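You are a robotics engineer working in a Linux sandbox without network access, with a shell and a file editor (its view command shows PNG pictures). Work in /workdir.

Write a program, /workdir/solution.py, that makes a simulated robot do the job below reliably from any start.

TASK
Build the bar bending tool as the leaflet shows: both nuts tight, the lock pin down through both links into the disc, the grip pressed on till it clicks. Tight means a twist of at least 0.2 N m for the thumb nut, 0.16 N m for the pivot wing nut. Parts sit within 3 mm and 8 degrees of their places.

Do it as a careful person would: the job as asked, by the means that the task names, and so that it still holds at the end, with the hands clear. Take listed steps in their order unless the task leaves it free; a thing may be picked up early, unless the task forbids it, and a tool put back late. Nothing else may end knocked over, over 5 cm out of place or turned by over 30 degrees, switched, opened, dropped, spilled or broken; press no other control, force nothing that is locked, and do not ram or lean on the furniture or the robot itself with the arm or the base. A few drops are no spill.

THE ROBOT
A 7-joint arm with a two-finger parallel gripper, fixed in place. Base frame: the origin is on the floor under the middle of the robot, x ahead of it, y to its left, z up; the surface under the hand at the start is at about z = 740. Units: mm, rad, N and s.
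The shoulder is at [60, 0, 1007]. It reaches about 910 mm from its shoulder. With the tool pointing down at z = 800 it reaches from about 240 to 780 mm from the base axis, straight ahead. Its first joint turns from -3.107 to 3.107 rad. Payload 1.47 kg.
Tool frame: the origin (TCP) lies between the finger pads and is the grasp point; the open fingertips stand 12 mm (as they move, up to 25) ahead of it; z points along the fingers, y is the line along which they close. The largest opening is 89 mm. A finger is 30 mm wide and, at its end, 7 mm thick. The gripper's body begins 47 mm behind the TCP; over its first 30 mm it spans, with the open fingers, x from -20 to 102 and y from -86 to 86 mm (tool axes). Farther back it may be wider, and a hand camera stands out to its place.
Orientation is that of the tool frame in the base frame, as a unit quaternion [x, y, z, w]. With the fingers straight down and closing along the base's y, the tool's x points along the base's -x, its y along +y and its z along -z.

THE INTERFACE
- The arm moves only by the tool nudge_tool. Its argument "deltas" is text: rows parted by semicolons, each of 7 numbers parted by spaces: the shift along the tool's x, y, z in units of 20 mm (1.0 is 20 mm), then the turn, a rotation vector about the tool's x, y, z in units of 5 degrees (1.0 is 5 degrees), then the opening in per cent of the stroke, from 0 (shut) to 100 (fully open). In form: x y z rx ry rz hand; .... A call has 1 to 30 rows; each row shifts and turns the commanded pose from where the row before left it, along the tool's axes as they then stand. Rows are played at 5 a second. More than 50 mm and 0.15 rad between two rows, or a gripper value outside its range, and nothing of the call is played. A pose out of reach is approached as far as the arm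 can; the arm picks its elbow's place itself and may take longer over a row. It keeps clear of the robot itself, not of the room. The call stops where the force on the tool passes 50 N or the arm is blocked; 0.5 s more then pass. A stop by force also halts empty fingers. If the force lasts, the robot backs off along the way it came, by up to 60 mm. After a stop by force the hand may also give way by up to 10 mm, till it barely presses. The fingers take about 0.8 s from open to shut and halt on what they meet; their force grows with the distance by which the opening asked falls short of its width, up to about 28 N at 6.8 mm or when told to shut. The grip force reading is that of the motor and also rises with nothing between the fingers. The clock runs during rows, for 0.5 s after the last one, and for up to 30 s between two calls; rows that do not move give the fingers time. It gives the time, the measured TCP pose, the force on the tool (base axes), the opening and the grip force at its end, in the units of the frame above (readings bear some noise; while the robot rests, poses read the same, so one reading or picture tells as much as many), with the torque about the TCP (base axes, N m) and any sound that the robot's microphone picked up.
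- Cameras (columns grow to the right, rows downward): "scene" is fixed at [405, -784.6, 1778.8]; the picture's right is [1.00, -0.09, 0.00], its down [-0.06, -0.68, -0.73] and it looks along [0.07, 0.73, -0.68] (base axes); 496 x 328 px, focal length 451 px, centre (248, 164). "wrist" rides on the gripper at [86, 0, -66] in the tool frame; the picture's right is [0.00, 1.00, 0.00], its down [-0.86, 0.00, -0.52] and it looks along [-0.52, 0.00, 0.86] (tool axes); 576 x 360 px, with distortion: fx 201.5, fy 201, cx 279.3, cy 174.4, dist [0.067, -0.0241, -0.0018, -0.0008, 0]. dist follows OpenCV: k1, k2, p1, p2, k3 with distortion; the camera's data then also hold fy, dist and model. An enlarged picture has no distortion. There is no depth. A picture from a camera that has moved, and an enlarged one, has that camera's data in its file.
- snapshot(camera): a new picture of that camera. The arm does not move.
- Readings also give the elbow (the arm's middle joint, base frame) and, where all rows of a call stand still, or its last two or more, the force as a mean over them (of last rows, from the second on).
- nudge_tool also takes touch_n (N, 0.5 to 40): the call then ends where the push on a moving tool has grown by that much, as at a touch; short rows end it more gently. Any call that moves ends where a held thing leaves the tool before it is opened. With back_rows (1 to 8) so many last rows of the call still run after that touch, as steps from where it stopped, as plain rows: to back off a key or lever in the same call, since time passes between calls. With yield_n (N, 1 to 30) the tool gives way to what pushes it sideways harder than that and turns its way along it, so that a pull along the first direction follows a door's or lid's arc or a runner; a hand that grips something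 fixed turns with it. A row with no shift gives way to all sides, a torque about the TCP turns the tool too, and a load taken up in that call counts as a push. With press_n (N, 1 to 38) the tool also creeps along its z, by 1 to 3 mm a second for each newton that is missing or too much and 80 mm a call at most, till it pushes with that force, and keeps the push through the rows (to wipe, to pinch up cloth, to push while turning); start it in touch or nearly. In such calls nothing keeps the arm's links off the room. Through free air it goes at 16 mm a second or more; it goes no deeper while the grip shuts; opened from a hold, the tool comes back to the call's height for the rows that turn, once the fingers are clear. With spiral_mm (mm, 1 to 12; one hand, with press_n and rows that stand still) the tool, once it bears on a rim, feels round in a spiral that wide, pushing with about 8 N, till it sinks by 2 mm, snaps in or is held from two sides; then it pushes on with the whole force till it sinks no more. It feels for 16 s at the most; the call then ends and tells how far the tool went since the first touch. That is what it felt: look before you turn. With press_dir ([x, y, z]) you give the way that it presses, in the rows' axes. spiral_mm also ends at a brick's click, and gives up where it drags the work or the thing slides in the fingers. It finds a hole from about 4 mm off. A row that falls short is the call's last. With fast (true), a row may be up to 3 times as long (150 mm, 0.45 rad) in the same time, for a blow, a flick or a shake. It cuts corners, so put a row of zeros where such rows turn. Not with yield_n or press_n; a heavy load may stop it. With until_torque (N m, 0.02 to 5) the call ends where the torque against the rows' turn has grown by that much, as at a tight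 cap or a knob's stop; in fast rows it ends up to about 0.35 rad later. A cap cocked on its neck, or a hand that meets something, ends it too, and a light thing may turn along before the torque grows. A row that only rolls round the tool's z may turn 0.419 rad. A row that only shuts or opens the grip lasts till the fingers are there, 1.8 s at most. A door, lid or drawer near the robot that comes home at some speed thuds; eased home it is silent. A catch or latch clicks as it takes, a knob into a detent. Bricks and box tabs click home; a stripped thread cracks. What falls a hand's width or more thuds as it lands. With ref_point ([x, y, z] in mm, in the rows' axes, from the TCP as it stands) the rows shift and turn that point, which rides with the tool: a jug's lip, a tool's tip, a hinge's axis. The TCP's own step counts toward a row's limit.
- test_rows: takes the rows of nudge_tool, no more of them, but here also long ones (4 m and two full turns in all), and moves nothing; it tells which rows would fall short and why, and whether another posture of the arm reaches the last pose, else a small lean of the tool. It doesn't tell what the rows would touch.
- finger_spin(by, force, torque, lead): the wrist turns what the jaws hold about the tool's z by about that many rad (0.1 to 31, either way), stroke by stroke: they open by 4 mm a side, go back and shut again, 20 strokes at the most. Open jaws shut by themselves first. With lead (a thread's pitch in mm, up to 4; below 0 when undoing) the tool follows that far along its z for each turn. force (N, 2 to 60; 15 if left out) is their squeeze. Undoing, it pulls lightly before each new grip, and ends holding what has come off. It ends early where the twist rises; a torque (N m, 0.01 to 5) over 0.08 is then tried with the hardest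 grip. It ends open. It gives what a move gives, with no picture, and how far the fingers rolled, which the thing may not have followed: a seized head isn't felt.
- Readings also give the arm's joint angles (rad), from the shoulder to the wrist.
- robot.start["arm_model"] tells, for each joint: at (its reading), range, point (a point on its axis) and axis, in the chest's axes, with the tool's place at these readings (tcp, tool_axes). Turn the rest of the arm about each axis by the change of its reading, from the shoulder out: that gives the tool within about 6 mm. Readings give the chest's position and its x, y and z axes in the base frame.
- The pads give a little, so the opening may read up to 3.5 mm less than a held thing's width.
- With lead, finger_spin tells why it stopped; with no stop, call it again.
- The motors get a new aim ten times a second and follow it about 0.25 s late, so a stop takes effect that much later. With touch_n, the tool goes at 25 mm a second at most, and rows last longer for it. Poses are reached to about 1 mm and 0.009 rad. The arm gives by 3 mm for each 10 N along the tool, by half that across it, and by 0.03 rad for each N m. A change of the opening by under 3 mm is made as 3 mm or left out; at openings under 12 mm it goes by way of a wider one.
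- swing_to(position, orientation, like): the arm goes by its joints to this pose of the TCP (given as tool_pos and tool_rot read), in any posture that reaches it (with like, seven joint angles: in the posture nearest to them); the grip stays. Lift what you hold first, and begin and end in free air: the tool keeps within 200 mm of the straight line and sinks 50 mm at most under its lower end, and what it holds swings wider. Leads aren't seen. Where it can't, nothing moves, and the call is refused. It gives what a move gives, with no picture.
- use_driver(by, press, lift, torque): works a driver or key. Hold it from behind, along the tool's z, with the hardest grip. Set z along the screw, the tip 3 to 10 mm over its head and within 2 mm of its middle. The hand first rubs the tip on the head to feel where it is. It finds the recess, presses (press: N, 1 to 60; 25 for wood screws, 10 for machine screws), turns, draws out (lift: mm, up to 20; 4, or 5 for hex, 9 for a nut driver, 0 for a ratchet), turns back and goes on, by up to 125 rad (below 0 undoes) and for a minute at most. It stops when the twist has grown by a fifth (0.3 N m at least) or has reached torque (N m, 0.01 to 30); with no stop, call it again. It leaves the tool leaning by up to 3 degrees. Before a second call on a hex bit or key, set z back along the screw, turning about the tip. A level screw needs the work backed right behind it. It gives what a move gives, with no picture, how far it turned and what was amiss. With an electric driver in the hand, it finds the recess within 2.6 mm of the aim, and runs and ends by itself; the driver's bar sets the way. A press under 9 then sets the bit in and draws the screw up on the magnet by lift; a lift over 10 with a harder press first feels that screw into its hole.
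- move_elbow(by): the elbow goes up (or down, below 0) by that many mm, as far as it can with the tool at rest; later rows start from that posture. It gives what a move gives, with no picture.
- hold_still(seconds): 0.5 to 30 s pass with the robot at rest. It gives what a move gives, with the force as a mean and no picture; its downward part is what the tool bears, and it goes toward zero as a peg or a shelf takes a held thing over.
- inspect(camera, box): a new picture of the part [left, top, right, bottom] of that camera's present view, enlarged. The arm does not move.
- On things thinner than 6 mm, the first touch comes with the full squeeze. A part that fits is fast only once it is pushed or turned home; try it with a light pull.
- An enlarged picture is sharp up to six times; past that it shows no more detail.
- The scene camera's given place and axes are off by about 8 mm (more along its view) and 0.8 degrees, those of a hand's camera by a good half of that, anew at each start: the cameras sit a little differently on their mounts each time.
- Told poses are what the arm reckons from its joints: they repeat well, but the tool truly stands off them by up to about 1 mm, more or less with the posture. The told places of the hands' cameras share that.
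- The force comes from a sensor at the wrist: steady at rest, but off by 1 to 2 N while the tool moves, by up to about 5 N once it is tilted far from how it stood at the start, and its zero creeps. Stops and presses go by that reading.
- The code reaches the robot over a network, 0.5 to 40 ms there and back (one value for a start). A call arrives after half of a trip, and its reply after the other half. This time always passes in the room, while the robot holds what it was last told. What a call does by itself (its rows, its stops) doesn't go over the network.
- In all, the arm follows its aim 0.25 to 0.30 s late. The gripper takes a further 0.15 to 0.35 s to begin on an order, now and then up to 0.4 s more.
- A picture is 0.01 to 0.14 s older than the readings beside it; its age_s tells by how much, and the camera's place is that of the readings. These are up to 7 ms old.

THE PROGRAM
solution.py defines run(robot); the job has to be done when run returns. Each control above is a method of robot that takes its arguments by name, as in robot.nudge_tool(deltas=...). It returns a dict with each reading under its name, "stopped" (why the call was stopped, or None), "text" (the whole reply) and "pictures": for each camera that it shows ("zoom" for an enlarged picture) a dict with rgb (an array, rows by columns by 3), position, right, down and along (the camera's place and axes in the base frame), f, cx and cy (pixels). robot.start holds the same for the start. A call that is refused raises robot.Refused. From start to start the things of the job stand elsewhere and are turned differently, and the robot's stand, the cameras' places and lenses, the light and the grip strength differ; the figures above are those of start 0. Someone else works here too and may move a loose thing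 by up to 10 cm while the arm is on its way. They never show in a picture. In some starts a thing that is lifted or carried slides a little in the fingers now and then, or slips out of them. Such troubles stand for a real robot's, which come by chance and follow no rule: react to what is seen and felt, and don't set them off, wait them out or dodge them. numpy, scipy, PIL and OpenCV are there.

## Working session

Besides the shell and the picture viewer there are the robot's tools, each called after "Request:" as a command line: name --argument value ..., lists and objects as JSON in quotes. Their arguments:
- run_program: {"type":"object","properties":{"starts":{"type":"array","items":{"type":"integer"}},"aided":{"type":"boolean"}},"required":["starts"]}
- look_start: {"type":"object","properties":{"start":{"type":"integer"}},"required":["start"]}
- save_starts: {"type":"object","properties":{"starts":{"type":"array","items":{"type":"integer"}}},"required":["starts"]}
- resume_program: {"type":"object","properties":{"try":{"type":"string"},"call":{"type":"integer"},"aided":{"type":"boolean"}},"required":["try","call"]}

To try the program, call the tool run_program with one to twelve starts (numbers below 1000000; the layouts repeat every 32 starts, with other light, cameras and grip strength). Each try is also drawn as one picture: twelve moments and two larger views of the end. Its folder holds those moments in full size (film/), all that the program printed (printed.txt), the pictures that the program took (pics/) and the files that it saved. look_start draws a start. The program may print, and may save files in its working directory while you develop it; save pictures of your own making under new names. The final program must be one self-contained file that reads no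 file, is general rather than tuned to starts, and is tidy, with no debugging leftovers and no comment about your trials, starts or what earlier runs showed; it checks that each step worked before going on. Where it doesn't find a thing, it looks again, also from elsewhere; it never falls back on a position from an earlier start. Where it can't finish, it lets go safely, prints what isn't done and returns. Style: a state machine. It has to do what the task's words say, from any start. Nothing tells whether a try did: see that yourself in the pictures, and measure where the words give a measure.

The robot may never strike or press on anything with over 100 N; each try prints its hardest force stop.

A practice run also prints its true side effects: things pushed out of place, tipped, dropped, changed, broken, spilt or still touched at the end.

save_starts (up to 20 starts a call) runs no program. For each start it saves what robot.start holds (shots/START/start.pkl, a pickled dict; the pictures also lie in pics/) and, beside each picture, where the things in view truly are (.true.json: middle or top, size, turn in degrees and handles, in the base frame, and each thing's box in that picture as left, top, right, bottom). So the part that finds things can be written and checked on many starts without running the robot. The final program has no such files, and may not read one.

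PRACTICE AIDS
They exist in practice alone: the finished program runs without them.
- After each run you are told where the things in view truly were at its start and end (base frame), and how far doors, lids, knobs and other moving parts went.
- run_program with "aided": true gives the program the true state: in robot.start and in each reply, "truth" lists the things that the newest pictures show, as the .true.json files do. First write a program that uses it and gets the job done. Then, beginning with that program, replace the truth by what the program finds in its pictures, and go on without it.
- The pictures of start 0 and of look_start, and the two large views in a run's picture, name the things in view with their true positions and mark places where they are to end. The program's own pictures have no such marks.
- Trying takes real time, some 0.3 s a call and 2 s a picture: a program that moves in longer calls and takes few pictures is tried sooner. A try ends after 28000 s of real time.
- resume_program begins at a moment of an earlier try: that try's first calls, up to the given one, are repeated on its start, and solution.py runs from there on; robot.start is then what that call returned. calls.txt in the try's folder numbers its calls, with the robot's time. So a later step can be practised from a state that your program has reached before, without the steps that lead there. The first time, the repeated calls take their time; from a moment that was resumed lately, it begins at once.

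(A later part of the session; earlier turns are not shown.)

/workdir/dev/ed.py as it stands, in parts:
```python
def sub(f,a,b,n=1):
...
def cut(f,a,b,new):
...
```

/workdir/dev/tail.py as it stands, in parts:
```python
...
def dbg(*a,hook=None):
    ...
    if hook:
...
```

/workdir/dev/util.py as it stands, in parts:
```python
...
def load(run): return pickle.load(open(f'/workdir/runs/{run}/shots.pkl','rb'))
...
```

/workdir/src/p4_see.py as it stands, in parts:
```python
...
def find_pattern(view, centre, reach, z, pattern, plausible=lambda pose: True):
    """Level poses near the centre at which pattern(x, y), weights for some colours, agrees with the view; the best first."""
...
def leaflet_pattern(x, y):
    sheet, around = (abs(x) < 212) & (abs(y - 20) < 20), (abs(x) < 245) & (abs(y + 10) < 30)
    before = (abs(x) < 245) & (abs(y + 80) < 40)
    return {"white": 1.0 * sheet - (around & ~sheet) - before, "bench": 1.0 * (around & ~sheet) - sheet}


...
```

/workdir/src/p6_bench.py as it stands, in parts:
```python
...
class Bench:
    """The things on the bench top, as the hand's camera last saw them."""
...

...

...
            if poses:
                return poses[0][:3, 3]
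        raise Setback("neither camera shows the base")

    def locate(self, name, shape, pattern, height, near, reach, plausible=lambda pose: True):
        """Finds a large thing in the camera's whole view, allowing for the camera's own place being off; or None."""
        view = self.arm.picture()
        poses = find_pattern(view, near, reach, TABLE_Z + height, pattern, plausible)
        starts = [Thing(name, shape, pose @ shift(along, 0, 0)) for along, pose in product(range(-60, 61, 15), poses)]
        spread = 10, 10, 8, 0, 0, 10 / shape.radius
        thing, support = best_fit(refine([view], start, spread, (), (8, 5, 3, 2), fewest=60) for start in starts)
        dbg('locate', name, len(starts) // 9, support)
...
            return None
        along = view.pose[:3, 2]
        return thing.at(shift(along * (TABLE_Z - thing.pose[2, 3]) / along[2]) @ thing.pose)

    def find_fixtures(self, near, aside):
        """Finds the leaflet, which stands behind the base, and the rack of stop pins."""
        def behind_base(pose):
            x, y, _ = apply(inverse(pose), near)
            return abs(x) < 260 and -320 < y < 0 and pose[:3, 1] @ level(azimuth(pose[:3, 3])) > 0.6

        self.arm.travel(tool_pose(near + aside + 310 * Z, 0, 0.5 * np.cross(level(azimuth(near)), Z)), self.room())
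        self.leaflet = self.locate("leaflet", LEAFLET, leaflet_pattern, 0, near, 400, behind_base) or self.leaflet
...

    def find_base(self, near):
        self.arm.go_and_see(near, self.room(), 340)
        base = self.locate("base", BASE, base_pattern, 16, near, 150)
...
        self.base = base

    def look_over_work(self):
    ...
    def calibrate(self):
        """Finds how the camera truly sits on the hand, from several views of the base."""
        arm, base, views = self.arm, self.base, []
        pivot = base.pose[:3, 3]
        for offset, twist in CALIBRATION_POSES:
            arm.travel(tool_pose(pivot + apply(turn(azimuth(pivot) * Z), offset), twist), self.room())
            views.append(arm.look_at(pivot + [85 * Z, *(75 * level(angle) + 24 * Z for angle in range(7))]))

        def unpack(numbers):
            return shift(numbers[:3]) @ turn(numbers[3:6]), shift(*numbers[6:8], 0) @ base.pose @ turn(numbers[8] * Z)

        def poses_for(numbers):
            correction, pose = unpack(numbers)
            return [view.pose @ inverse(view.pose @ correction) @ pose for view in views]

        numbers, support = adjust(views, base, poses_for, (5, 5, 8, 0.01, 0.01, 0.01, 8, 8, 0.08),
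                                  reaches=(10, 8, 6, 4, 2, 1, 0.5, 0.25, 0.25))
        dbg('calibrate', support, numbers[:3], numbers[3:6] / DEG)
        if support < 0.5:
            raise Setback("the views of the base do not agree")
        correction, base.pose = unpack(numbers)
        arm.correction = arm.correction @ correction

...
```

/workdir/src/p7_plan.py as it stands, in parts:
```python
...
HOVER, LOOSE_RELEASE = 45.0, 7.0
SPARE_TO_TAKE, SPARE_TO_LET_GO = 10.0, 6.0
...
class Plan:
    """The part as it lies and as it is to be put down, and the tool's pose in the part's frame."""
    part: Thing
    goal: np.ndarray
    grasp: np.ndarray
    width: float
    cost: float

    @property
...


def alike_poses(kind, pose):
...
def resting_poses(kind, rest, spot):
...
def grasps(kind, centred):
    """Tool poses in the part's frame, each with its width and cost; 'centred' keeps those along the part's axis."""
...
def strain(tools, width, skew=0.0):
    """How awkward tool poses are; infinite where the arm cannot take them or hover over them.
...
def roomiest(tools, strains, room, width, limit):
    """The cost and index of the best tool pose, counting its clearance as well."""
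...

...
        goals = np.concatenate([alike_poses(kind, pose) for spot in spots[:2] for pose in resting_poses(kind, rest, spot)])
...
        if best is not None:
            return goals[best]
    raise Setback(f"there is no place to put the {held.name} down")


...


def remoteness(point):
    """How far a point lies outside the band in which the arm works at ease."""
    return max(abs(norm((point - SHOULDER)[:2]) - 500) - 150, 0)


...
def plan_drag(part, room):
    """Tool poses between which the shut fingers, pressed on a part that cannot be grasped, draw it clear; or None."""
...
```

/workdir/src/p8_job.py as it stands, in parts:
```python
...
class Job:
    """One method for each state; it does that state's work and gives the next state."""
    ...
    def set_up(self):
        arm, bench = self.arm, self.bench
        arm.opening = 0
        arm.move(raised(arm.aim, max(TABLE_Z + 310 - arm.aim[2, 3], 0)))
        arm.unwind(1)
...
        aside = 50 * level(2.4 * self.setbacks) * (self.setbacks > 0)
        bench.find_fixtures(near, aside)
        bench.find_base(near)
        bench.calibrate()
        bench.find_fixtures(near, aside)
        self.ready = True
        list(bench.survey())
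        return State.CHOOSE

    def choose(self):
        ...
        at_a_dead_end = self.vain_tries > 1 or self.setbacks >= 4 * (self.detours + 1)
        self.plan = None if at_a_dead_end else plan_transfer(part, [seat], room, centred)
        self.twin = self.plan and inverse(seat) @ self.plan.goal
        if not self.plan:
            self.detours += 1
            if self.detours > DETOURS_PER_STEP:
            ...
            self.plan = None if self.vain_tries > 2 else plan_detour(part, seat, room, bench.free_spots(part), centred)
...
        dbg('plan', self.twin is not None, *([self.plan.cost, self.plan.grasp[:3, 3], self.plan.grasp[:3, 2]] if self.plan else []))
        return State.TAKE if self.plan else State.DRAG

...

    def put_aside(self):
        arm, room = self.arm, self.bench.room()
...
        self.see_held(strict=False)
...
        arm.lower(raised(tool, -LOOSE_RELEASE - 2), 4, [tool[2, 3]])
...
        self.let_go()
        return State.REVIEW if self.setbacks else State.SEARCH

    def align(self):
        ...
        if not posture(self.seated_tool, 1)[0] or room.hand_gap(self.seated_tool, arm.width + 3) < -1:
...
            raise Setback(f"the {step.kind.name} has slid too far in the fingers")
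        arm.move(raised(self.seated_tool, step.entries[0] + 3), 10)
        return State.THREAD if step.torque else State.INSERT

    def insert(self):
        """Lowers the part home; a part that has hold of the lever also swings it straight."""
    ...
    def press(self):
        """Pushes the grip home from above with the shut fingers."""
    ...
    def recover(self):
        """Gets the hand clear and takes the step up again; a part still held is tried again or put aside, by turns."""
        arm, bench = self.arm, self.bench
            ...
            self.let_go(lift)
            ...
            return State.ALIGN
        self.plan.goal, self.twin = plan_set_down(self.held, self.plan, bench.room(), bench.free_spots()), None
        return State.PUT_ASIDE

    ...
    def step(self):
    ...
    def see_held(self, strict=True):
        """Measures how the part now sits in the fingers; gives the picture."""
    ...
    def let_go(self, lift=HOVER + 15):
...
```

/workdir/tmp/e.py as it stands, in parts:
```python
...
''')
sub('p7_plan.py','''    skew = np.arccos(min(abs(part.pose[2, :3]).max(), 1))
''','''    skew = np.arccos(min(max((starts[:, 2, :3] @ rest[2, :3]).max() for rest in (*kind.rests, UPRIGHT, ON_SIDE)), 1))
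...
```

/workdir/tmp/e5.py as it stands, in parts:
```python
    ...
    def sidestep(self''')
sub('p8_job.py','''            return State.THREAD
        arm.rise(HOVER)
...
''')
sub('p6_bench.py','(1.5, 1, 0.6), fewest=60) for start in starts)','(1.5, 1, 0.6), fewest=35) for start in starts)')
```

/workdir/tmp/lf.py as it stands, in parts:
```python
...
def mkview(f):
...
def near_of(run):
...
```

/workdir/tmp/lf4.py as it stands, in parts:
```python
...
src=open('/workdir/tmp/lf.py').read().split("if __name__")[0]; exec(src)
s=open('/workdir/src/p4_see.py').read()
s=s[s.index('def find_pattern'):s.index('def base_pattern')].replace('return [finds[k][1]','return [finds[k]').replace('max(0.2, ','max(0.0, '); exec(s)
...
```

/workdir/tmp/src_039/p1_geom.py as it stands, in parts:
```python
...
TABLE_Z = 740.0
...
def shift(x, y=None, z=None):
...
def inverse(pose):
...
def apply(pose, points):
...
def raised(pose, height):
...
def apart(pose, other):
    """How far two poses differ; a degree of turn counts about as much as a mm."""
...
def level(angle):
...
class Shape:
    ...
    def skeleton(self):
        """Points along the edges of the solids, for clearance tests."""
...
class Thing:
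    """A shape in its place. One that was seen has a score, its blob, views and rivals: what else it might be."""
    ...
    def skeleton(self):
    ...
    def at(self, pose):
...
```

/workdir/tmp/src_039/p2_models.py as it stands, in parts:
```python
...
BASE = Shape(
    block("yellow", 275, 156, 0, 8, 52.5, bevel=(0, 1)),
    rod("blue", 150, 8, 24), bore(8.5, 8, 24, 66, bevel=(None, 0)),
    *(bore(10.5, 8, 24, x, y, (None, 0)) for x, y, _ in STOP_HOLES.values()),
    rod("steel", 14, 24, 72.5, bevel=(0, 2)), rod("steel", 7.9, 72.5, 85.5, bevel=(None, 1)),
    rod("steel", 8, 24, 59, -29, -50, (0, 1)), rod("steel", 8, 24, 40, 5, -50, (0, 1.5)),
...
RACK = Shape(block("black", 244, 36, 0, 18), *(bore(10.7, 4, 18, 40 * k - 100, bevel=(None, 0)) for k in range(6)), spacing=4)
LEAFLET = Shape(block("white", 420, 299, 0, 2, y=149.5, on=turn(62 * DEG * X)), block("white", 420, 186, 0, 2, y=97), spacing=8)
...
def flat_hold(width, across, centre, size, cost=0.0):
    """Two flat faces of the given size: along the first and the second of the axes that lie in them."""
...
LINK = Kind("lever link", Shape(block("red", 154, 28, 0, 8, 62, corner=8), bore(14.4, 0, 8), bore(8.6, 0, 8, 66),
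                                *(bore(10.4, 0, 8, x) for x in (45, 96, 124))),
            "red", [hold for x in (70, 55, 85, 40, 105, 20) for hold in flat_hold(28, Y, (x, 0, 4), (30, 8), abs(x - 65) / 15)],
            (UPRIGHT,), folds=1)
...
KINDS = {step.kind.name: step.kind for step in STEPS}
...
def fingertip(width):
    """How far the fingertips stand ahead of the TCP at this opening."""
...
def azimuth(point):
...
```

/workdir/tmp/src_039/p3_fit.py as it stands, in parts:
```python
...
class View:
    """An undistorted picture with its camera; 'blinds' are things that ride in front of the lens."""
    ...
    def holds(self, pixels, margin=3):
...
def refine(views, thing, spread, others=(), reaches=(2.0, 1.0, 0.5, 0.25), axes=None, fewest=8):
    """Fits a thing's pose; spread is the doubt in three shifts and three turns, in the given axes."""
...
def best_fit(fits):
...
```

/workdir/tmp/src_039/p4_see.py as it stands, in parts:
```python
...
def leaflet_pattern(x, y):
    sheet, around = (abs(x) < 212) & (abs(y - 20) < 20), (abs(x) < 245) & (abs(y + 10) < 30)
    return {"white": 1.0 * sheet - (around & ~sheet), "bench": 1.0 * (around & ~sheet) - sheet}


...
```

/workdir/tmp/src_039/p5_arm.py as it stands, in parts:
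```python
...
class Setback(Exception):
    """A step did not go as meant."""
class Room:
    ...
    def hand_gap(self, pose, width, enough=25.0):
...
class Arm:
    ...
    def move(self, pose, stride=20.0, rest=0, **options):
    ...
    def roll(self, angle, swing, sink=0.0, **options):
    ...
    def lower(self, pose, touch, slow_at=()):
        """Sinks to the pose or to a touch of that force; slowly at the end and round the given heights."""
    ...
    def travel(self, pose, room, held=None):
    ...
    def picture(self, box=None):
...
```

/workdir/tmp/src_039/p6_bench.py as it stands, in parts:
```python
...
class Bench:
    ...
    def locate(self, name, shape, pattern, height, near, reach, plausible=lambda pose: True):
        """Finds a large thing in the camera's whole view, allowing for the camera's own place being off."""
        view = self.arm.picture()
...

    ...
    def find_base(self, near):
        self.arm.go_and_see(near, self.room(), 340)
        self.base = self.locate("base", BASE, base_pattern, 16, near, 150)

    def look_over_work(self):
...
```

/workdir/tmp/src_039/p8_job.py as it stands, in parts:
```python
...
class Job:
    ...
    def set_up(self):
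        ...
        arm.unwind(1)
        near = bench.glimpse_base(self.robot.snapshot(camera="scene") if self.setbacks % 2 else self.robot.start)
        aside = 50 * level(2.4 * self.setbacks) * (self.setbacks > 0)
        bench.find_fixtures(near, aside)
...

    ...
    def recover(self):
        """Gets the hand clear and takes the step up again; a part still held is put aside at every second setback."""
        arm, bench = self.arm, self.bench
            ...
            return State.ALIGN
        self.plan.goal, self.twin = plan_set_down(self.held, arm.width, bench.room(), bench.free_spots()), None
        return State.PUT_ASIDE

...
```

```bash
cd /workdir && cp -r src tmp/src_039 && python3 - <<'E'
import sys; sys.path.insert(0,'dev')
from ed import sub,cut
sub('p4_see.py','''    return {"white": 1.0 * sheet - (around & ~sheet), "bench"''','''    before = (abs(x) < 245) & (abs(y + 80) < 40)
    return {"white": 1.0 * sheet - (around & ~sheet) - before, "bench"''')
cut('p6_bench.py','    def glimpse_base(','    def locate(','''    def glimpse_base(self, scene):
        """Roughly where the base stands, by the scene picture or else by the hand's camera, turned this way and that."""
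        def views():
            yield View(scene)
            for angle in (0, 1.5, -3):
                self.arm.roll(angle, 0.3)
                yield self.arm.picture()

        for view in views():
            poses = find_pattern(view, (400, 0), 700, TABLE_Z + 16, base_pattern)
            if poses:
                return poses[0][:3, 3]
        raise Setback("neither camera shows the base")

''')
sub('p6_bench.py','''allowing for the camera's own place being off."""''','''allowing for the camera's own place being off; or None."""''')
sub('p6_bench.py','''        if support < 0.5:
            raise Setback(f"the {name} was not found")
''','''        if support < (0.72 if shape is LEAFLET else 0.5):
            return None
''')
sub('p6_bench.py','''near, 400, behind_base)
        self.rack = self.locate("rack", RACK, rack_pattern, 14, near, 550)
''','''near, 400, behind_base) or self.leaflet
        self.rack = self.locate("rack", RACK, rack_pattern, 14, near, 550) or self.rack
        if not (self.leaflet and self.rack):
            raise Setback(f"the {'rack' if self.leaflet else 'leaflet'} was not found")
''')
sub('p6_bench.py','''        self.base = self.locate("base", BASE, base_pattern, 16, near, 150)
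''','''        base = self.locate("base", BASE, base_pattern, 16, near, 150)
        if not base:
            raise Setback("the base was not found")
        self.base = base
''')
sub('p8_job.py','''        near = bench.glimpse_base(self.robot.snapshot(camera="scene") if self.setbacks % 2 else self.robot.start)
''','''        reply = self.robot.snapshot(camera="scene") if self.setbacks % 2 else self.robot.start
        near = bench.glimpse_base(reply["pictures"]["scene"])
''')
sub('p7_plan.py','''    width: float
    cost: float

''','''    width: float
    cost: float

    @property
    def lopsided(self):
        """Is a link to be held near its end, where its weight may swing it in the fingers?"""
        return self.part.name == LINK.name and abs(apply(self.grasp, fingertip(self.width) * Z) - LINK.shape.middle)[0] > 35

''')
cut('p7_plan.py','def plan_set_down(','def remoteness(','''def plan_set_down(held, plan, room, spots):
    """The pose in which a part is most easily put down: held as it now is or, failing that, as it was taken."""
    kind, width = KINDS[held.name], plan.width
    for grasp, rest in product((inverse(held.pose), plan.grasp), kind.rests):
        goals = np.concatenate([alike_poses(kind, pose) for spot in spots[:2] for pose in resting_poses(kind, rest, spot)])
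        best = roomiest(goals @ grasp, strain(raised(goals @ grasp, 10), width, 0.1), room, width + SPARE_TO_LET_GO, np.inf)[1]
        if best is not None:
            return goals[best]
    raise Setback(f"there is no place to put the {held.name} down")


def tool_to_set_down(held, plan, room):
    """The tool's pose at the plan's goal; where it cannot make up for a slide in the fingers, the bench top must."""
    tool, planned = plan.goal @ inverse(held.pose), plan.goal @ plan.grasp
    usable = strain(raised(tool, 10)[None], plan.width, 0.1)[0] < np.inf and room.hand_gap(tool, plan.width) > 0
    return tool if usable or apart(tool, planned) < 12 else planned


''')
sub('p8_job.py','plan_set_down(self.held, arm.width, bench.room()','plan_set_down(self.held, self.plan, bench.room()')
cut('p8_job.py','    def put_aside(','        self.let_go()','''    def put_aside(self):
        arm, room = self.arm, self.bench.room()
        tool = tool_to_set_down(self.held, self.plan, room)
        sag = max(TABLE_Z - self.held.at(tool @ self.held.pose).skeleton[:, 2].min(), 0)
        arm.travel(raised(tool, HOVER + sag), room, self.held)
        self.see_held(strict=False)
        tool = tool_to_set_down(self.held, self.plan, room)
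        arm.move(raised(tool, max(arm.aim[2, 3] - tool[2, 3], HOVER)), 10)
        arm.lower(raised(tool, -LOOSE_RELEASE - 2), 4, [tool[2, 3]])
        self.last_seen = self.held.at(self.plan.goal).middle
''')
sub('p8_job.py','''            raise Setback(f"the {step.kind.name} has slid too far in the fingers")
''','''            self.twin = None
            raise Setback(f"the {step.kind.name} has slid too far in the fingers")
''')
sub('p8_job.py','''        dbg('plan', self.twin''','''        if self.plan and self.plan.lopsided and self.detours < 6 and remoteness(part.middle) and plan_drag(part, room):
            self.plan, self.detours = None, self.detours + 1
        dbg('plan', self.twin''')
sub('p8_job.py','a part still held is put aside at every second setback.','a part still held is tried again or put aside, by turns.')
E
cat > dev/x8 <<'E'

Plan.lopsided=False
LINK.holds[:]=flat_hold(28, Y, (8, 0, 4), (30, 8), 0)
_all=[hold for x in (70, 55, 85, 40, 105, 20) for hold in flat_hold(28, Y, (x, 0, 4), (30, 8), abs(x - 65) / 15)]
_recover=Job.recover
def _rc(self):
    if self.bench.to_do and self.step.kind is LINK: LINK.holds[:]=_all; grasps.cache_clear()
    return _recover(self)
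Job.recover=_rc
E
X=dev/x8 ./mk.sh 9
```

```text
(no output)
```

Request:
run_program --starts '[28,24,60]' --aided true

```text
start 28: the program ran to its end; ended at 644 s after 385 calls; force stops 0; side effects: dbender link0 on the floor; picture: runs/042_start28/film.png
truly, at the start (base frame, mm): bender base middle [629.0, 129.0, 783.0], turned -43.0 degrees; anvil block middle [313.0, 261.0, 751.0], turned 116.0 degrees; plain stop pin middle [329.0, 499.0, 771.0], turned -45.0 degrees; plain stop pin middle [357.0, 471.0, 771.0], turned -45.0 degrees; stop roller middle [494.0, 454.0, 753.0], turned 150.0 degrees; stop roller middle [422.0, 126.0, 753.0], turned -6.0 degrees; lever link middle [911.0, 64.0, 744.0], turned 25.0 degrees; lever link middle [838.0, -124.0, 744.0], turned -71.0 degrees; large former middle [402.0, 264.0, 752.0], turned -46.0 degrees; shouldered pin middle [145.0, 343.0, 760.0], turned 114.0 degrees; shouldered pin middle [261.0, 473.0, 760.0], turned 68.0 degrees; shouldered pin middle [310.0, 399.0, 760.0], turned 124.0 degrees; pressure roller middle [518.0, 52.0, 752.0], turned -97.0 degrees; lever handle middle [531.0, -66.0, 771.0], turned 151.0 degrees; thrust washer middle [208.0, 354.0, 744.0], turned 41.0 degrees; lock pin middle [229.0, 303.0, 747.0], turned 143.0 degrees
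truly, at the end (base frame, mm): bender base middle [629.0, 129.0, 783.0], turned -43.0 degrees; anvil block middle [548.0, 136.0, 775.0], turned -43.0 degrees; plain stop pin middle [592.0, 107.0, 775.0], turned 13.0 degrees; plain stop pin middle [589.0, 223.0, 775.0], turned -87.0 degrees; stop roller middle [592.0, 107.0, 777.0], turned -47.0 degrees; stop roller middle [589.0, 223.0, 777.0], turned 10.0 degrees; lever link middle [636.0, 123.0, 768.0], turned -43.0 degrees; large former middle [402.0, 264.0, 752.0], turned -46.0 degrees; shouldered pin middle [145.0, 343.0, 760.0], turned 114.0 degrees; shouldered pin middle [261.0, 473.0, 760.0], turned 68.0 degrees; shouldered pin middle [310.0, 399.0, 760.0], turned 124.0 degrees; pressure roller middle [518.0, 52.0, 752.0], turned -97.0 degrees; lever handle middle [531.0, -66.0, 771.0], turned 151.0 degrees; thrust washer middle [208.0, 354.0, 744.0], turned 41.0 degrees; lock pin middle [229.0, 303.0, 747.0], turned 143.0 degrees; small former middle [717.0, 121.0, 760.0], turned -73.0 degrees
The thumb nut is tightened to 0.28 N m.
ALIGN: the hand did not get to its place (stopped in row 10: the held thing left the tool; the commanded pose is now the measured one)
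ALIGN: the hand did not get to its place (stopped in row 9: the held thing left the tool; the commanded pose is now the measured one)
ALIGN: the lever link has slid too far in the fingers

start 24: the program ran to its end; ended at 453 s after 285 calls; force stops 0; side effects: none; picture: runs/042_start24/film.png
truly, at the start (base frame, mm): bender base middle [536.0, 224.0, 783.0], turned -46.0 degrees; anvil block middle [251.0, 318.0, 751.0], turned 172.0 degrees; plain stop pin middle [297.0, 541.0, 771.0], turned -45.0 degrees; plain stop pin middle [325.0, 513.0, 771.0], turned -45.0 degrees; stop roller middle [405.0, 676.0, 753.0], turned 161.0 degrees; stop roller middle [360.0, 101.0, 753.0], turned -21.0 degrees; lever link middle [671.0, 89.0, 744.0], turned -144.0 degrees; lever link middle [833.0, 67.0, 744.0], turned -51.0 degrees; large former middle [375.0, 348.0, 752.0], turned 179.0 degrees; shouldered pin middle [390.0, 520.0, 760.0], turned 146.0 degrees; shouldered pin middle [169.0, 292.0, 760.0], turned 45.0 degrees; shouldered pin middle [190.0, 351.0, 760.0], turned -148.0 degrees; pressure roller middle [334.0, 211.0, 752.0], turned -154.0 degrees; lever handle middle [472.0, 68.0, 771.0], turned -71.0 degrees; thrust washer middle [466.0, 613.0, 744.0], turned 109.0 degrees; lock pin middle [125.0, 452.0, 747.0], turned 170.0 degrees
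truly, at the end (base frame, mm): bender base middle [536.0, 224.0, 783.0], turned -46.0 degrees; anvil block middle [455.0, 235.0, 775.0], turned 134.0 degrees; plain stop pin middle [498.0, 204.0, 775.0], turned -61.0 degrees; plain stop pin middle [499.0, 320.0, 775.0], turned -90.0 degrees; stop roller middle [498.0, 204.0, 777.0], turned -155.0 degrees; stop roller middle [500.0, 320.0, 777.0], turned -36.0 degrees; lever link middle [543.0, 218.0, 768.0], turned -46.0 degrees; lever link middle [833.0, 67.0, 744.0], turned -51.0 degrees; large former middle [375.0, 348.0, 752.0], turned 179.0 degrees; shouldered pin middle [169.0, 292.0, 760.0], turned 45.0 degrees; shouldered pin middle [190.0, 351.0, 760.0], turned -148.0 degrees; pressure roller middle [334.0, 211.0, 752.0], turned -154.0 degrees; lever handle middle [472.0, 68.0, 771.0], turned -71.0 degrees; lock pin middle [125.0, 452.0, 747.0], turned 170.0 degrees; small former middle [623.0, 212.0, 760.0], turned -83.0 degrees; square former middle [546.0, 137.0, 760.0], turned -46.0 degrees
TAKE: the anvil block slipped out of the fingers
The thumb nut is tightened to 0.28 N m.

start 60: the program ran to its end; ended at 475 s after 290 calls; force stops 0; side effects: none; picture: runs/042_start60/film.png
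truly, at the start (base frame, mm): bender base middle [629.0, 129.0, 783.0], turned -43.0 degrees; anvil block middle [313.0, 261.0, 751.0], turned 116.0 degrees; plain stop pin middle [329.0, 499.0, 771.0], turned -45.0 degrees; plain stop pin middle [357.0, 471.0, 771.0], turned -45.0 degrees; stop roller middle [494.0, 454.0, 753.0], turned 150.0 degrees; stop roller middle [422.0, 126.0, 753.0], turned -6.0 degrees; lever link middle [911.0, 64.0, 744.0], turned 25.0 degrees; lever link middle [838.0, -124.0, 744.0], turned -71.0 degrees; large former middle [402.0, 264.0, 752.0], turned -46.0 degrees; shouldered pin middle [145.0, 343.0, 760.0], turned 114.0 degrees; shouldered pin middle [261.0, 473.0, 760.0], turned 68.0 degrees; shouldered pin middle [310.0, 399.0, 760.0], turned 124.0 degrees; pressure roller middle [518.0, 52.0, 752.0], turned -97.0 degrees; lever handle middle [531.0, -66.0, 771.0], turned 151.0 degrees; thrust washer middle [208.0, 354.0, 744.0], turned 41.0 degrees; lock pin middle [229.0, 303.0, 747.0], turned 143.0 degrees
truly, at the end (base frame, mm): bender base middle [629.0, 129.0, 783.0], turned -43.0 degrees; anvil block middle [548.0, 136.0, 775.0], turned -43.0 degrees; plain stop pin middle [589.0, 223.0, 775.0], turned -87.0 degrees; plain stop pin middle [593.0, 107.0, 775.0], turned -57.0 degrees; stop roller middle [592.0, 107.0, 777.0], turned 1.0 degrees; stop roller middle [589.0, 223.0, 777.0], turned 10.0 degrees; lever link middle [636.0, 122.0, 768.0], turned -43.0 degrees; lever link middle [838.0, -124.0, 744.0], turned -71.0 degrees; large former middle [402.0, 264.0, 752.0], turned -46.0 degrees; shouldered pin middle [145.0, 343.0, 760.0], turned 114.0 degrees; shouldered pin middle [261.0, 473.0, 760.0],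 turned 68.0 degrees; shouldered pin middle [310.0, 399.0, 760.0], turned 124.0 degrees; pressure roller middle [518.0, 52.0, 752.0], turned -97.0 degrees; lever handle middle [531.0, -66.0, 771.0], turned 151.0 degrees; thrust washer middle [208.0, 354.0, 744.0], turned 41.0 degrees; lock pin middle [229.0, 303.0, 747.0], turned 143.0 degrees
The thumb nut is tightened to 0.29 N m.
```

```bash
cd /workdir && awk '/== CHOOSE 8/{p=1} p' runs/042_start28/trace.txt | grep -E "^(==|!!|plan|in hand|second|seen|hover)|heard|left the" | cut -c1-210; grep "^locate" runs/042_start24/trace.txt; awk '/== PUT_ASIDE 8/{p=1} /== REVIEW/{p=0} p' runs/042_start28/trace.txt | cut -c1-200
```

```text
== CHOOSE 8 lever link @300
seen [912.  64. 744.] ['lever link/1/0 0.82', 'lever link/1/0 0.55', 'lever handle/1/0 0.21', 'lever handle/1/0 0.18']
second 0.82
plan True 9.55 [-0.06  0.   29.96] [ 0.5   0.   -0.87]
== TAKE 8 lever link @302
hover 0.80 [-0.26  0.36  0.  ]
in hand first 0.24
in hand first 0.50
in hand 0.90 [-13.15  -0.75  16.27] [  0.09 -19.65  -0.07]
== ALIGN 8 lever link @308
in hand first 0.17
in hand first 0.30
in hand 0.83 [-31.83   0.39  14.46] [ -0.16 -30.99   0.03]
!! ALIGN the lever link has slid too far in the fingers
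== RECOVER 8 lever link @313
== PUT_ASIDE 8 lever link @314
in hand first 0.14
in hand first 0.27
in hand 0.84 [-19.14   0.17   0.19] [ -0.06 -17.55  -0.07]
   320 t535.1 nudge_ n1  p[379.6,3.1,897.1] F[0.5,-0.1,-0.2] T[0.04,0.05,0.05] w34.6/0.1 j7 -1.229 heard: thud
   321 t537.2 nudge_ n8  p[379.6,3.1,957.2] F[0.7,-0.2,-0.5] T[0.07,0.05,0.06] w34.6/0.1 j7 -1.136 heard: thud
== REVIEW 8 lever link @321
== SEARCH 8 lever link @324
== CHOOSE 8 lever link @342
seen [ 839. -124.  744.] ['lever link/1/0 0.71', 'lever link/1/0 0.48', 'lever handle/1/0 0.18', 'lever handle/1/0 0.16']
second 0.71
plan False
== DRAG 8 lever link @344
hover 0.75 [-0.33  0.26  0.  ]
== SEARCH 8 lever link @349
== CHOOSE 8 lever link @365
seen [ 776. -165.  744.] ['lever link/1/0 0.82', 'lever link/1/0 0.52', 'lever handle/1/0 0.18', 'lever handle/1/0 0.16']
second 0.82
plan True 5.84 [14.    0.   26.14] [ 0.  0. -1.]
== TAKE 8 lever link @367
hover 0.86 [0.13 0.64 0.  ]
in hand 0.84 [-0.19 -0.08  0.64] [ 0.06 -0.    0.18]
== ALIGN 8 lever link @373
in hand 0.81 [ 0.42  0.15 -0.07] [ 0.01  0.32 -0.04]
== INSERT 8 lever link @378
== CHECK 8 lever link @382
== CHOOSE 9 large former @385
locate leaflet 1 0.86
locate rack 4 0.79
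locate base 1 0.78
locate leaflet 1 0.46
locate rack 4 0.80
== PUT_ASIDE 8 lever link @314
   315 t527.2 nudge_ n29  p[378.4,3.7,921.1] F[0.7,0.1,-2.3] T[-0.04,0.11,0.05] w28.2/27.5 j7 -0.581 
   316 t528.7 move_e n1 {by: 150} p[378.8,4.0,920.9] F[0.2,-0.1,-2.7] T[0.01,0.03,0.03] w28.2/27.6 j7 -1.185 
   317 pic 118
in hand first 0.14
in hand first 0.27
in hand 0.84 [-19.14   0.17   0.19] [ -0.06 -17.55  -0.07]
   318 t531.6 nudge_ n1  p[380.2,3.2,920.6] F[0.2,0.2,-2.6] T[-0.04,0.03,0.02] w28.2/27.8 j7 -1.187 
   319 t533.9 nudge_ n30 {touch_n: 4} p[379.4,3.1,897.0] F[0.5,-0.2,-2.6] T[0.01,0.07,0.04] w28.2/28.0 j7 -1.229 stopped in row 9 TOUCH
   320 t535.1 nudge_ n1  p[379.6,3.1,897.1] F[0.5,-0.1,-0.2] T[0.04,0.05,0.05] w34.6/0.1 j7 -1.229 heard: thud
   321 t537.2 nudge_ n8  p[379.6,3.1,957.2] F[0.7,-0.2,-0.5] T[0.07,0.05,0.06] w34.6/0.1 j7 -1.136 heard: thud
```

```bash
cd /workdir && python3 - <<'E'
import sys; sys.path.insert(0,'dev')
from ed import sub,cut
cut('p8_job.py','    def put_aside(','        self.let_go()','''    def put_aside(self):
        """Sets the part down on a free spot; one that hangs from the fingers is stood on its low end and laid over."""
        def touchdown():
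            tool = tool_to_set_down(self.held, self.plan, room)
            hanging, lying = self.held.at(tool @ self.held.pose).skeleton, self.held.at(self.plan.goal).skeleton
            lowest = hanging[:, 2].argmin()
            return tool, (lying - hanging)[lowest] * (hanging[lowest, 2] < TABLE_Z - 15)

        arm, room = self.arm, self.bench.room()
        tool, sag = touchdown()
        arm.travel(shift(sag + HOVER * Z) @ tool, room, self.held)
        self.see_held(strict=False)
        tool, sag = touchdown()
        arm.move(shift(sag + HOVER * Z) @ tool, 10)
        arm.lower(shift(sag - (LOOSE_RELEASE + 2) * Z) @ tool, 4, [tool[2, 3] + sag[2]])
        for share in (0.5, 0.3, 0.2, 0, 0):
            if sag.any() and arm.pose[2, 3] > tool[2, 3] + 5:
                arm.press(4, rows=20, way=-share * sag * (1, 1, 0))
        self.last_seen = self.held.at(self.plan.goal).middle
''')
E
cat > tmp/lf5.py <<'E'
import sys; part=int(sys.argv[1])
src=open('/workdir/tmp/lf.py').read().split("if __name__")[0]; exec(src)
cur=leaflet_pattern
def new(x, y):
    sheet, beside = (abs(x) < 212) & (abs(y - 20) < 20), (abs(abs(x) - 229) < 16) & (abs(y + 10) < 30)
    before = (abs(x) < 212) & (abs(y + 60) < 60)
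    return {"white": 1.0 * sheet - before - 2 * beside}
seen=set(); jobs=[]
for d in sorted(glob.glob('/workdir/runs/0[234]*_start*'))[::-1]:
    st=int(d.split('start')[-1].split('_')[0])
    if (st in seen and st!=24) or st==104 or not glob.glob(d+'/pics/000_scene.png'): continue
    seen.add(st); jobs.append(d)
for d in jobs[part::2]:
    run=d.split('/')[-1]; near=near_of(run); out=[]
    fs=[f for f in sorted(glob.glob(d+'/pics/0[0-5]?_zoom.png')) if json.load(open(f[:-4]+'.json'))['f']<200]
    for f in (fs if 'start24' in run else fs[:1]):
        v=mkview(f); r=[]
        for leaflet_pattern in (cur,new):
            t,s=locate(v,near,False); r.append(str(round(100*s)))
        out.append('/'.join(r))
    print(run[9:]+':',*out,flush=True)
E
(OMP_NUM_THREADS=1 timeout 500 python3 tmp/lf5.py 0 > tmp/l0.txt 2>&1 &) ; OMP_NUM_THREADS=1 timeout 500 python3 tmp/lf5.py 1 > tmp/l1.txt 2>&1; sleep 25; cat tmp/l0.txt tmp/l1.txt | tr '\n' ';'; ./mk.sh 9 042_start28 314
```

```text
60: 91/91;24: 86/71 86/63 97/72 86/78 86/77;30: 91/91;27: 89/89;25: 92/92;23: 93/93;21: 88/88;110: 90/90;8: 92/92;2: 92/93;11: 93/93;98: 93/93;84: 91/91;82: 92/92;111: 94/94;106: 91/47;102: 88/88;79: 93/93;77: 86/86;75: 91/91;72: 91/91;69: 89/88;65: 90/90;37:;74: 89/89;68: 92/92;64: 80/80;44: 88/88;50: 94/94;48: 86/89;42: 90/90;38: 90/90;35: 92/92;45: 91/91;40: 93/59;34: 91/91;9: 91/91;19: 86/49;16: 86/86;12: 90/90;5: 90/90;3: 92/92;0: 89/89;15: 94/94;28: 92/92;31: 91/53;29: 89/89;26: 89/89;24: 86/77 86/86 85/85 97/73 53/85 89/65 89/65 96/72 89/66 89/65;22: 88/88;97: 91/91;101: 87/87;7: 93/93;14: 94/93;1: 86/44;96: 85/91;83: 85/85;81: 88/88;109: 93/93;103: 89/89;100: 90/90;78: 84/84;76: 91/91;73: 93/93;70: 86/86;67: 91/91;52: 84/84;80: 85/28;71: 85/85;66: 90/91;51: 92/92;32: 92/92;49: 90/90;47: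 88/88;41: 90/90;36: 90/90;46: 89/89;43: 91/91;39: 89/89;33: 92/92;20: 86/86;18: 91/91;13: 91/91;6: 87/46;4: 92/92;10: 89/50;17: 91/63;
```

Request:
resume_program --try "042_start28" --call 314 --aided true

```text
start 28: the program ran to its end; ended at 620 s after 42 calls; force stops 0; side effects: none; picture: runs/043_start28/film.png
truly, at the start (base frame, mm): bender base middle [629.0, 129.0, 783.0], turned -43.0 degrees; anvil block middle [313.0, 261.0, 751.0], turned 116.0 degrees; plain stop pin middle [329.0, 499.0, 771.0], turned -45.0 degrees; plain stop pin middle [357.0, 471.0, 771.0], turned -45.0 degrees; stop roller middle [494.0, 454.0, 753.0], turned 150.0 degrees; stop roller middle [422.0, 126.0, 753.0], turned -6.0 degrees; lever link middle [911.0, 64.0, 744.0], turned 25.0 degrees; lever link middle [838.0, -124.0, 744.0], turned -71.0 degrees; large former middle [402.0, 264.0, 752.0], turned -46.0 degrees; shouldered pin middle [145.0, 343.0, 760.0], turned 114.0 degrees; shouldered pin middle [261.0, 473.0, 760.0], turned 68.0 degrees; shouldered pin middle [310.0, 399.0, 760.0], turned 124.0 degrees; pressure roller middle [518.0, 52.0, 752.0], turned -97.0 degrees; lever handle middle [531.0, -66.0, 771.0], turned 151.0 degrees; thrust washer middle [208.0, 354.0, 744.0], turned 41.0 degrees; lock pin middle [229.0, 303.0, 747.0], turned 143.0 degrees
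truly, at the end (base frame, mm): bender base middle [629.0, 129.0, 783.0], turned -43.0 degrees; anvil block middle [548.0, 136.0, 775.0], turned -43.0 degrees; plain stop pin middle [592.0, 107.0, 775.0], turned 12.0 degrees; plain stop pin middle [589.0, 223.0, 775.0], turned -87.0 degrees; stop roller middle [592.0, 107.0, 777.0], turned -68.0 degrees; stop roller middle [589.0, 223.0, 777.0], turned 10.0 degrees; lever link middle [636.0, 122.0, 768.0], turned -43.0 degrees; lever link middle [838.0, -124.0, 744.0], turned -71.0 degrees; large former middle [402.0, 264.0, 752.0], turned -46.0 degrees; shouldered pin middle [145.0, 343.0, 760.0], turned 114.0 degrees; shouldered pin middle [261.0, 473.0, 760.0], turned 68.0 degrees; shouldered pin middle [310.0, 399.0, 760.0], turned 124.0 degrees; pressure roller middle [518.0, 52.0, 752.0], turned -97.0 degrees; lever handle middle [531.0, -66.0, 771.0], turned 151.0 degrees; thrust washer middle [208.0, 354.0, 744.0], turned 41.0 degrees; lock pin middle [229.0, 303.0, 747.0], turned 143.0 degrees
```

```bash
cd /workdir && awk '/== REVIEW/{exit} 1' runs/043_start28/trace.txt | cut -c1-170; grep -E "^(==|!!|seen)" runs/043_start28/trace.txt | cut -c1-60; grep -A3 -B8 "leaflet 1 0.46" runs/042_start24/trace.txt | cut -c1-130
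```

```text
== PUT_ASIDE 8 lever link @314
   315 t527.0 nudge_ n28  p[406.8,51.3,921.2] F[0.5,0.2,-2.5] T[-0.03,0.07,0.03] w28.2/27.8 j7 -0.401 
   316 t528.6 move_e n1 {by: 150} p[406.7,50.8,920.4] F[0.5,-0.5,-2.6] T[0.03,0.03,0.03] w28.2/27.9 j7 -1.089 
   317 pic 1
in hand first 0.13
in hand first 0.13
in hand 0.91 [-25.17   0.19  -0.63] [ -0.15 -23.12  -0.06]
   318 t532.6 nudge_ n6  p[430.6,95.7,947.4] F[0.6,0.1,-2.7] T[-0.02,0.07,0.03] w28.2/27.6 j7 -0.995 
   319 t536.9 nudge_ n23 {touch_n: 4} p[431.0,93.6,901.4] F[0.6,-0.3,-2.3] T[0.01,0.1,0.06] w28.2/28.0 j7 -1.098 stopped in row 19 TOUCH
   320 t541.4 nudge_ n20 {press_n: 4} p[403.9,47.9,888.7] F[1.2,0.0,-1.4] T[0.17,0.01,0.08] w28.2/27.2 j7 -1.182 
   321 t546.0 nudge_ n20 {press_n: 4} p[388.0,20.2,875.4] F[0.5,0.1,-1.1] T[0.03,0.01,0.02] w28.2/27.9 j7 -1.255 
   322 t550.5 nudge_ n20 {press_n: 4} p[378.1,2.2,862.7] F[-0.2,0.0,-0.2] T[0.16,0.02,0.09] w28.2/27.4 j7 -1.323 
   323 t555.0 nudge_ n20 {press_n: 4} p[377.5,1.7,854.5] F[0.0,-1.0,-0.4] T[0.11,-0.02,0.02] w28.2/27.7 j7 -1.342 
   324 t559.6 nudge_ n20 {press_n: 4} p[377.6,1.3,845.0] F[0.3,-0.4,-0.6] T[0.08,0.0,0.03] w28.2/27.6 j7 -1.368 
   325 t560.7 nudge_ n1  p[377.8,2.3,843.9] F[0.6,-0.1,-0.1] T[0.03,0.07,0.04] w34.6/0.1 j7 -1.368 
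   326 t562.8 nudge_ n8  p[378.1,1.9,904.0] F[0.3,0.2,-0.5] T[0.02,0.01,0.01] w34.6/0.0 j7 -1.237 
== PUT_ASIDE 8 lever link @314
== REVIEW 8 lever link @326
== SEARCH 8 lever link @329
seen [397.  42. 744.] ['lever link/1/-13 0.81']
== CHOOSE 8 lever link @337
seen [397.  42. 744.] ['lever link/1/148 0.82']
== TAKE 8 lever link @339
== ALIGN 8 lever link @345
== INSERT 8 lever link @350
== CHECK 8 lever link @353
== CHOOSE 9 large former @356
   14 t19.8 nudge_ n19  p[502.3,265.2,900.5] F[0.2,0.0,0.0] T[0.0,0.01,-0.01] w0.0/17.6 j7 -2.079 
   15 pic 7
   16 t26.3 nudge_ n30  p[501.6,265.8,900.4] F[0.1,0.2,0.6] T[-0.02,0.0,-0.01] w0.0/18.1 j7 1.669 
   17 t27.9 nudge_ n5  p[502.0,265.3,900.5] F[-0.2,0.1,0.1] T[0.0,-0.03,-0.01] w0.0/18.1 j7 2.042 
   18 pic 8
calibrate 0.72 [2.01 5.86 8.17] [ 0.27 -0.08  0.33]
   19 t33.5 nudge_ n22  p[493.7,249.7,1050.1] F[-0.7,0.1,-0.3] T[0.0,-0.1,-0.03] w0.0/17.8 j7 0.133 
   20 pic 9
locate leaflet 1 0.46
   21 pic 10
locate rack 4 0.80
   22 t37.8 nudge_ n15  p[342.6,599.7,994.1] F[-0.9,0.1,-0.3] T[0.0,-0.14,-0.03] w0.0/17.8 j7 -0.024 
```

```bash
cd /workdir && python3 - <<'E'
import sys; sys.path.insert(0,'dev')
from ed import sub,cut
cut('p8_job.py','        for share in (0.5, 0.3, 0.2, 0, 0):','        self.last_seen = self.held.at(self.plan.goal)','''        if sag.any():
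            arm.press(6, rows=30, way=-sag * (1, 1, 0))
            arm.lower(tool, 10)
''')
cut('p6_bench.py','        starts = [Thing(name, shape, pose @ shift(along, 0, 0))','        if support < (0.72','''        thing, support = fitted(product(range(-60, 61, 15), [0], poses))
        dbg('locate', name, len(poses), support)
        if shape is LEAFLET and support < 0.82:
            thing, support = best_fit([(thing, support), fitted(product(range(-180, 181, 20), range(-144, 37, 12), poses[:1]))])
            dbg('locate', name, len(poses), support)
''')
sub('p6_bench.py','''being off; or None."""
''','''being off; or None."""
        def fitted(trials):
            starts = (Thing(name, shape, pose @ shift(x, y, 0)) for x, y, pose in trials)
            spread = 10, 10, 8, 0, 0, 10 / shape.radius
            return best_fit(refine([view], start, spread, (), (8, 5, 3, 2), fewest=60) for start in starts)

''')
E
cat > tmp/lf6.py <<'E'
src=open('/workdir/tmp/lf.py').read().split("if __name__")[0]; exec(src)
class A:
    def picture(s): return v
b=Bench(A())
cur=leaflet_pattern
def old(x, y):
    sheet, around = (abs(x) < 212) & (abs(y - 20) < 20), (abs(x) < 245) & (abs(y + 10) < 30)
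    return {"white": 1.0 * sheet - (around & ~sheet), "bench": 1.0 * (around & ~sheet) - sheet}
for run,ns in (('039_start24',('005','010','030','034')),('035_start64',('',))):
  if not glob.glob('/workdir/runs/'+run): run=glob.glob('/workdir/runs/03*_start64')[-1].split('/')[-1]
  near=near_of(run)
  def behind_base(pose):
    x, y, _ = apply(inverse(pose), near)
    return abs(x) < 260 and -320 < y < 0 and pose[:3, 1] @ level(azimuth(pose[:3, 3])) > 0.6
  for n in ns:
    v=mkview(sorted(glob.glob(f'/workdir/runs/{run}/pics/{n}*_zoom.png'))[0]); t0=time.process_time()
    t=b.locate('leaflet',LEAFLET,old,0,near,400,behind_base); print(run,n,t and t.pose[:3,3],round(time.process_time()-t0,1))
E
OMP_NUM_THREADS=1 python3 tmp/lf6.py; ./mk.sh 9 042_start28 314
```

```text
locate leaflet 1 0.42
locate leaflet 1 0.86
039_start24 005 [561.71 342.14 740.  ] 4.7
locate leaflet 1 0.60
locate leaflet 1 0.86
039_start24 010 [561.76 342.23 740.  ] 5.0
locate leaflet 1 0.50
locate leaflet 1 0.85
039_start24 030 [561.61 342.37 740.  ] 4.7
locate leaflet 1 0.60
locate leaflet 1 0.89
039_start24 034 [562.17 341.72 740.  ] 4.8
locate leaflet 1 0.80
locate leaflet 1 0.80
033_start64  [601.18 370.06 740.  ] 5.3
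```

Request:
resume_program --try "042_start28" --call 314 --aided true

```text
start 28: the program ran to its end; ended at 613 s after 38 calls; force stops 0; side effects: none; picture: runs/044_start28/film.png
truly, at the start (base frame, mm): bender base middle [629.0, 129.0, 783.0], turned -43.0 degrees; anvil block middle [313.0, 261.0, 751.0], turned 116.0 degrees; plain stop pin middle [329.0, 499.0, 771.0], turned -45.0 degrees; plain stop pin middle [357.0, 471.0, 771.0], turned -45.0 degrees; stop roller middle [494.0, 454.0, 753.0], turned 150.0 degrees; stop roller middle [422.0, 126.0, 753.0], turned -6.0 degrees; lever link middle [911.0, 64.0, 744.0], turned 25.0 degrees; lever link middle [838.0, -124.0, 744.0], turned -71.0 degrees; large former middle [402.0, 264.0, 752.0], turned -46.0 degrees; shouldered pin middle [145.0, 343.0, 760.0], turned 114.0 degrees; shouldered pin middle [261.0, 473.0, 760.0], turned 68.0 degrees; shouldered pin middle [310.0, 399.0, 760.0], turned 124.0 degrees; pressure roller middle [518.0, 52.0, 752.0], turned -97.0 degrees; lever handle middle [531.0, -66.0, 771.0], turned 151.0 degrees; thrust washer middle [208.0, 354.0, 744.0], turned 41.0 degrees; lock pin middle [229.0, 303.0, 747.0], turned 143.0 degrees
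truly, at the end (base frame, mm): bender base middle [629.0, 129.0, 783.0], turned -43.0 degrees; anvil block middle [548.0, 136.0, 775.0], turned -43.0 degrees; plain stop pin middle [592.0, 107.0, 775.0], turned 12.0 degrees; plain stop pin middle [589.0, 223.0, 775.0], turned -87.0 degrees; stop roller middle [592.0, 107.0, 777.0], turned -48.0 degrees; stop roller middle [589.0, 223.0, 777.0], turned 10.0 degrees; lever link middle [636.0, 123.0, 768.0], turned -43.0 degrees; lever link middle [838.0, -124.0, 744.0], turned -71.0 degrees; large former middle [402.0, 264.0, 752.0], turned -46.0 degrees; shouldered pin middle [145.0, 343.0, 760.0], turned 114.0 degrees; shouldered pin middle [261.0, 473.0, 760.0], turned 68.0 degrees; shouldered pin middle [310.0, 399.0, 760.0], turned 124.0 degrees; pressure roller middle [518.0, 52.0, 752.0], turned -97.0 degrees; lever handle middle [531.0, -66.0, 771.0], turned 151.0 degrees; thrust washer middle [208.0, 354.0, 744.0], turned 41.0 degrees; lock pin middle [229.0, 303.0, 747.0], turned 143.0 degrees
```

```bash
cd /workdir && d=$(ls -d runs/*_start28 | tail -1); echo $d; awk '/== REVIEW/{exit} 1' $d/trace.txt | cut -c1-170; grep -E "^(!!|seen)" $d/trace.txt | cut -c1-60
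```

```text
runs/044_start28
== PUT_ASIDE 8 lever link @314
   315 t527.1 nudge_ n28  p[406.4,51.2,921.0] F[0.6,0.1,-2.4] T[-0.03,0.08,0.05] w28.2/27.8 j7 -0.407 
   316 t528.6 move_e n1 {by: 150} p[406.6,50.9,920.6] F[0.1,-0.2,-2.8] T[0.03,0.01,0.01] w28.2/28.0 j7 -1.08 
   317 pic 1
in hand first 0.14
in hand first 0.14
in hand 0.90 [-25.84   0.11  -0.52] [  0.   -23.62  -0.05]
   318 t533.6 nudge_ n6  p[431.7,95.8,947.8] F[0.3,0.1,-2.2] T[-0.04,0.05,0.03] w28.2/28.0 j7 -0.988 
   319 t537.9 nudge_ n23 {touch_n: 4} p[432.0,94.0,901.6] F[0.4,0.3,-2.5] T[-0.05,0.05,0.02] w28.2/28.3 j7 -1.089 stopped in row 19 TOUCH
   320 t544.4 nudge_ n30 {press_n: 6} p[377.8,1.4,866.6] F[0.5,0.5,-1.9] T[0.04,0.06,0.05] w28.2/27.8 j7 -1.304 
   321 t550.9 nudge_ n30 {touch_n: 10} p[379.2,1.7,769.7] F[1.3,-0.3,0.3] T[0.1,0.04,0.02] w28.2/27.9 j7 -1.564 
   322 t552.1 nudge_ n1  p[379.2,1.7,769.7] F[0.4,-0.1,-0.3] T[0.04,0.03,0.04] w34.6/0.1 j7 -1.564 
   323 t554.2 nudge_ n8  p[378.8,2.4,829.8] F[0.7,-0.1,-0.3] T[0.06,0.07,0.06] w34.6/0.0 j7 -1.384 
seen [412.  58. 744.] ['lever link/1/-28 0.85']
seen [411.  58. 743.] ['lever link/1/-17 0.86']
```

```bash
cd /workdir && python3 fin.py | grep -v ^once; python3 dev/lint.py; python3 -B -c "import solution"; grep -c "dbg\|_STOP" solution.py; cp solution.py tmp/final_v3.py
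```

```text
2175 lines; over 140: [] over 130: 0
0
```

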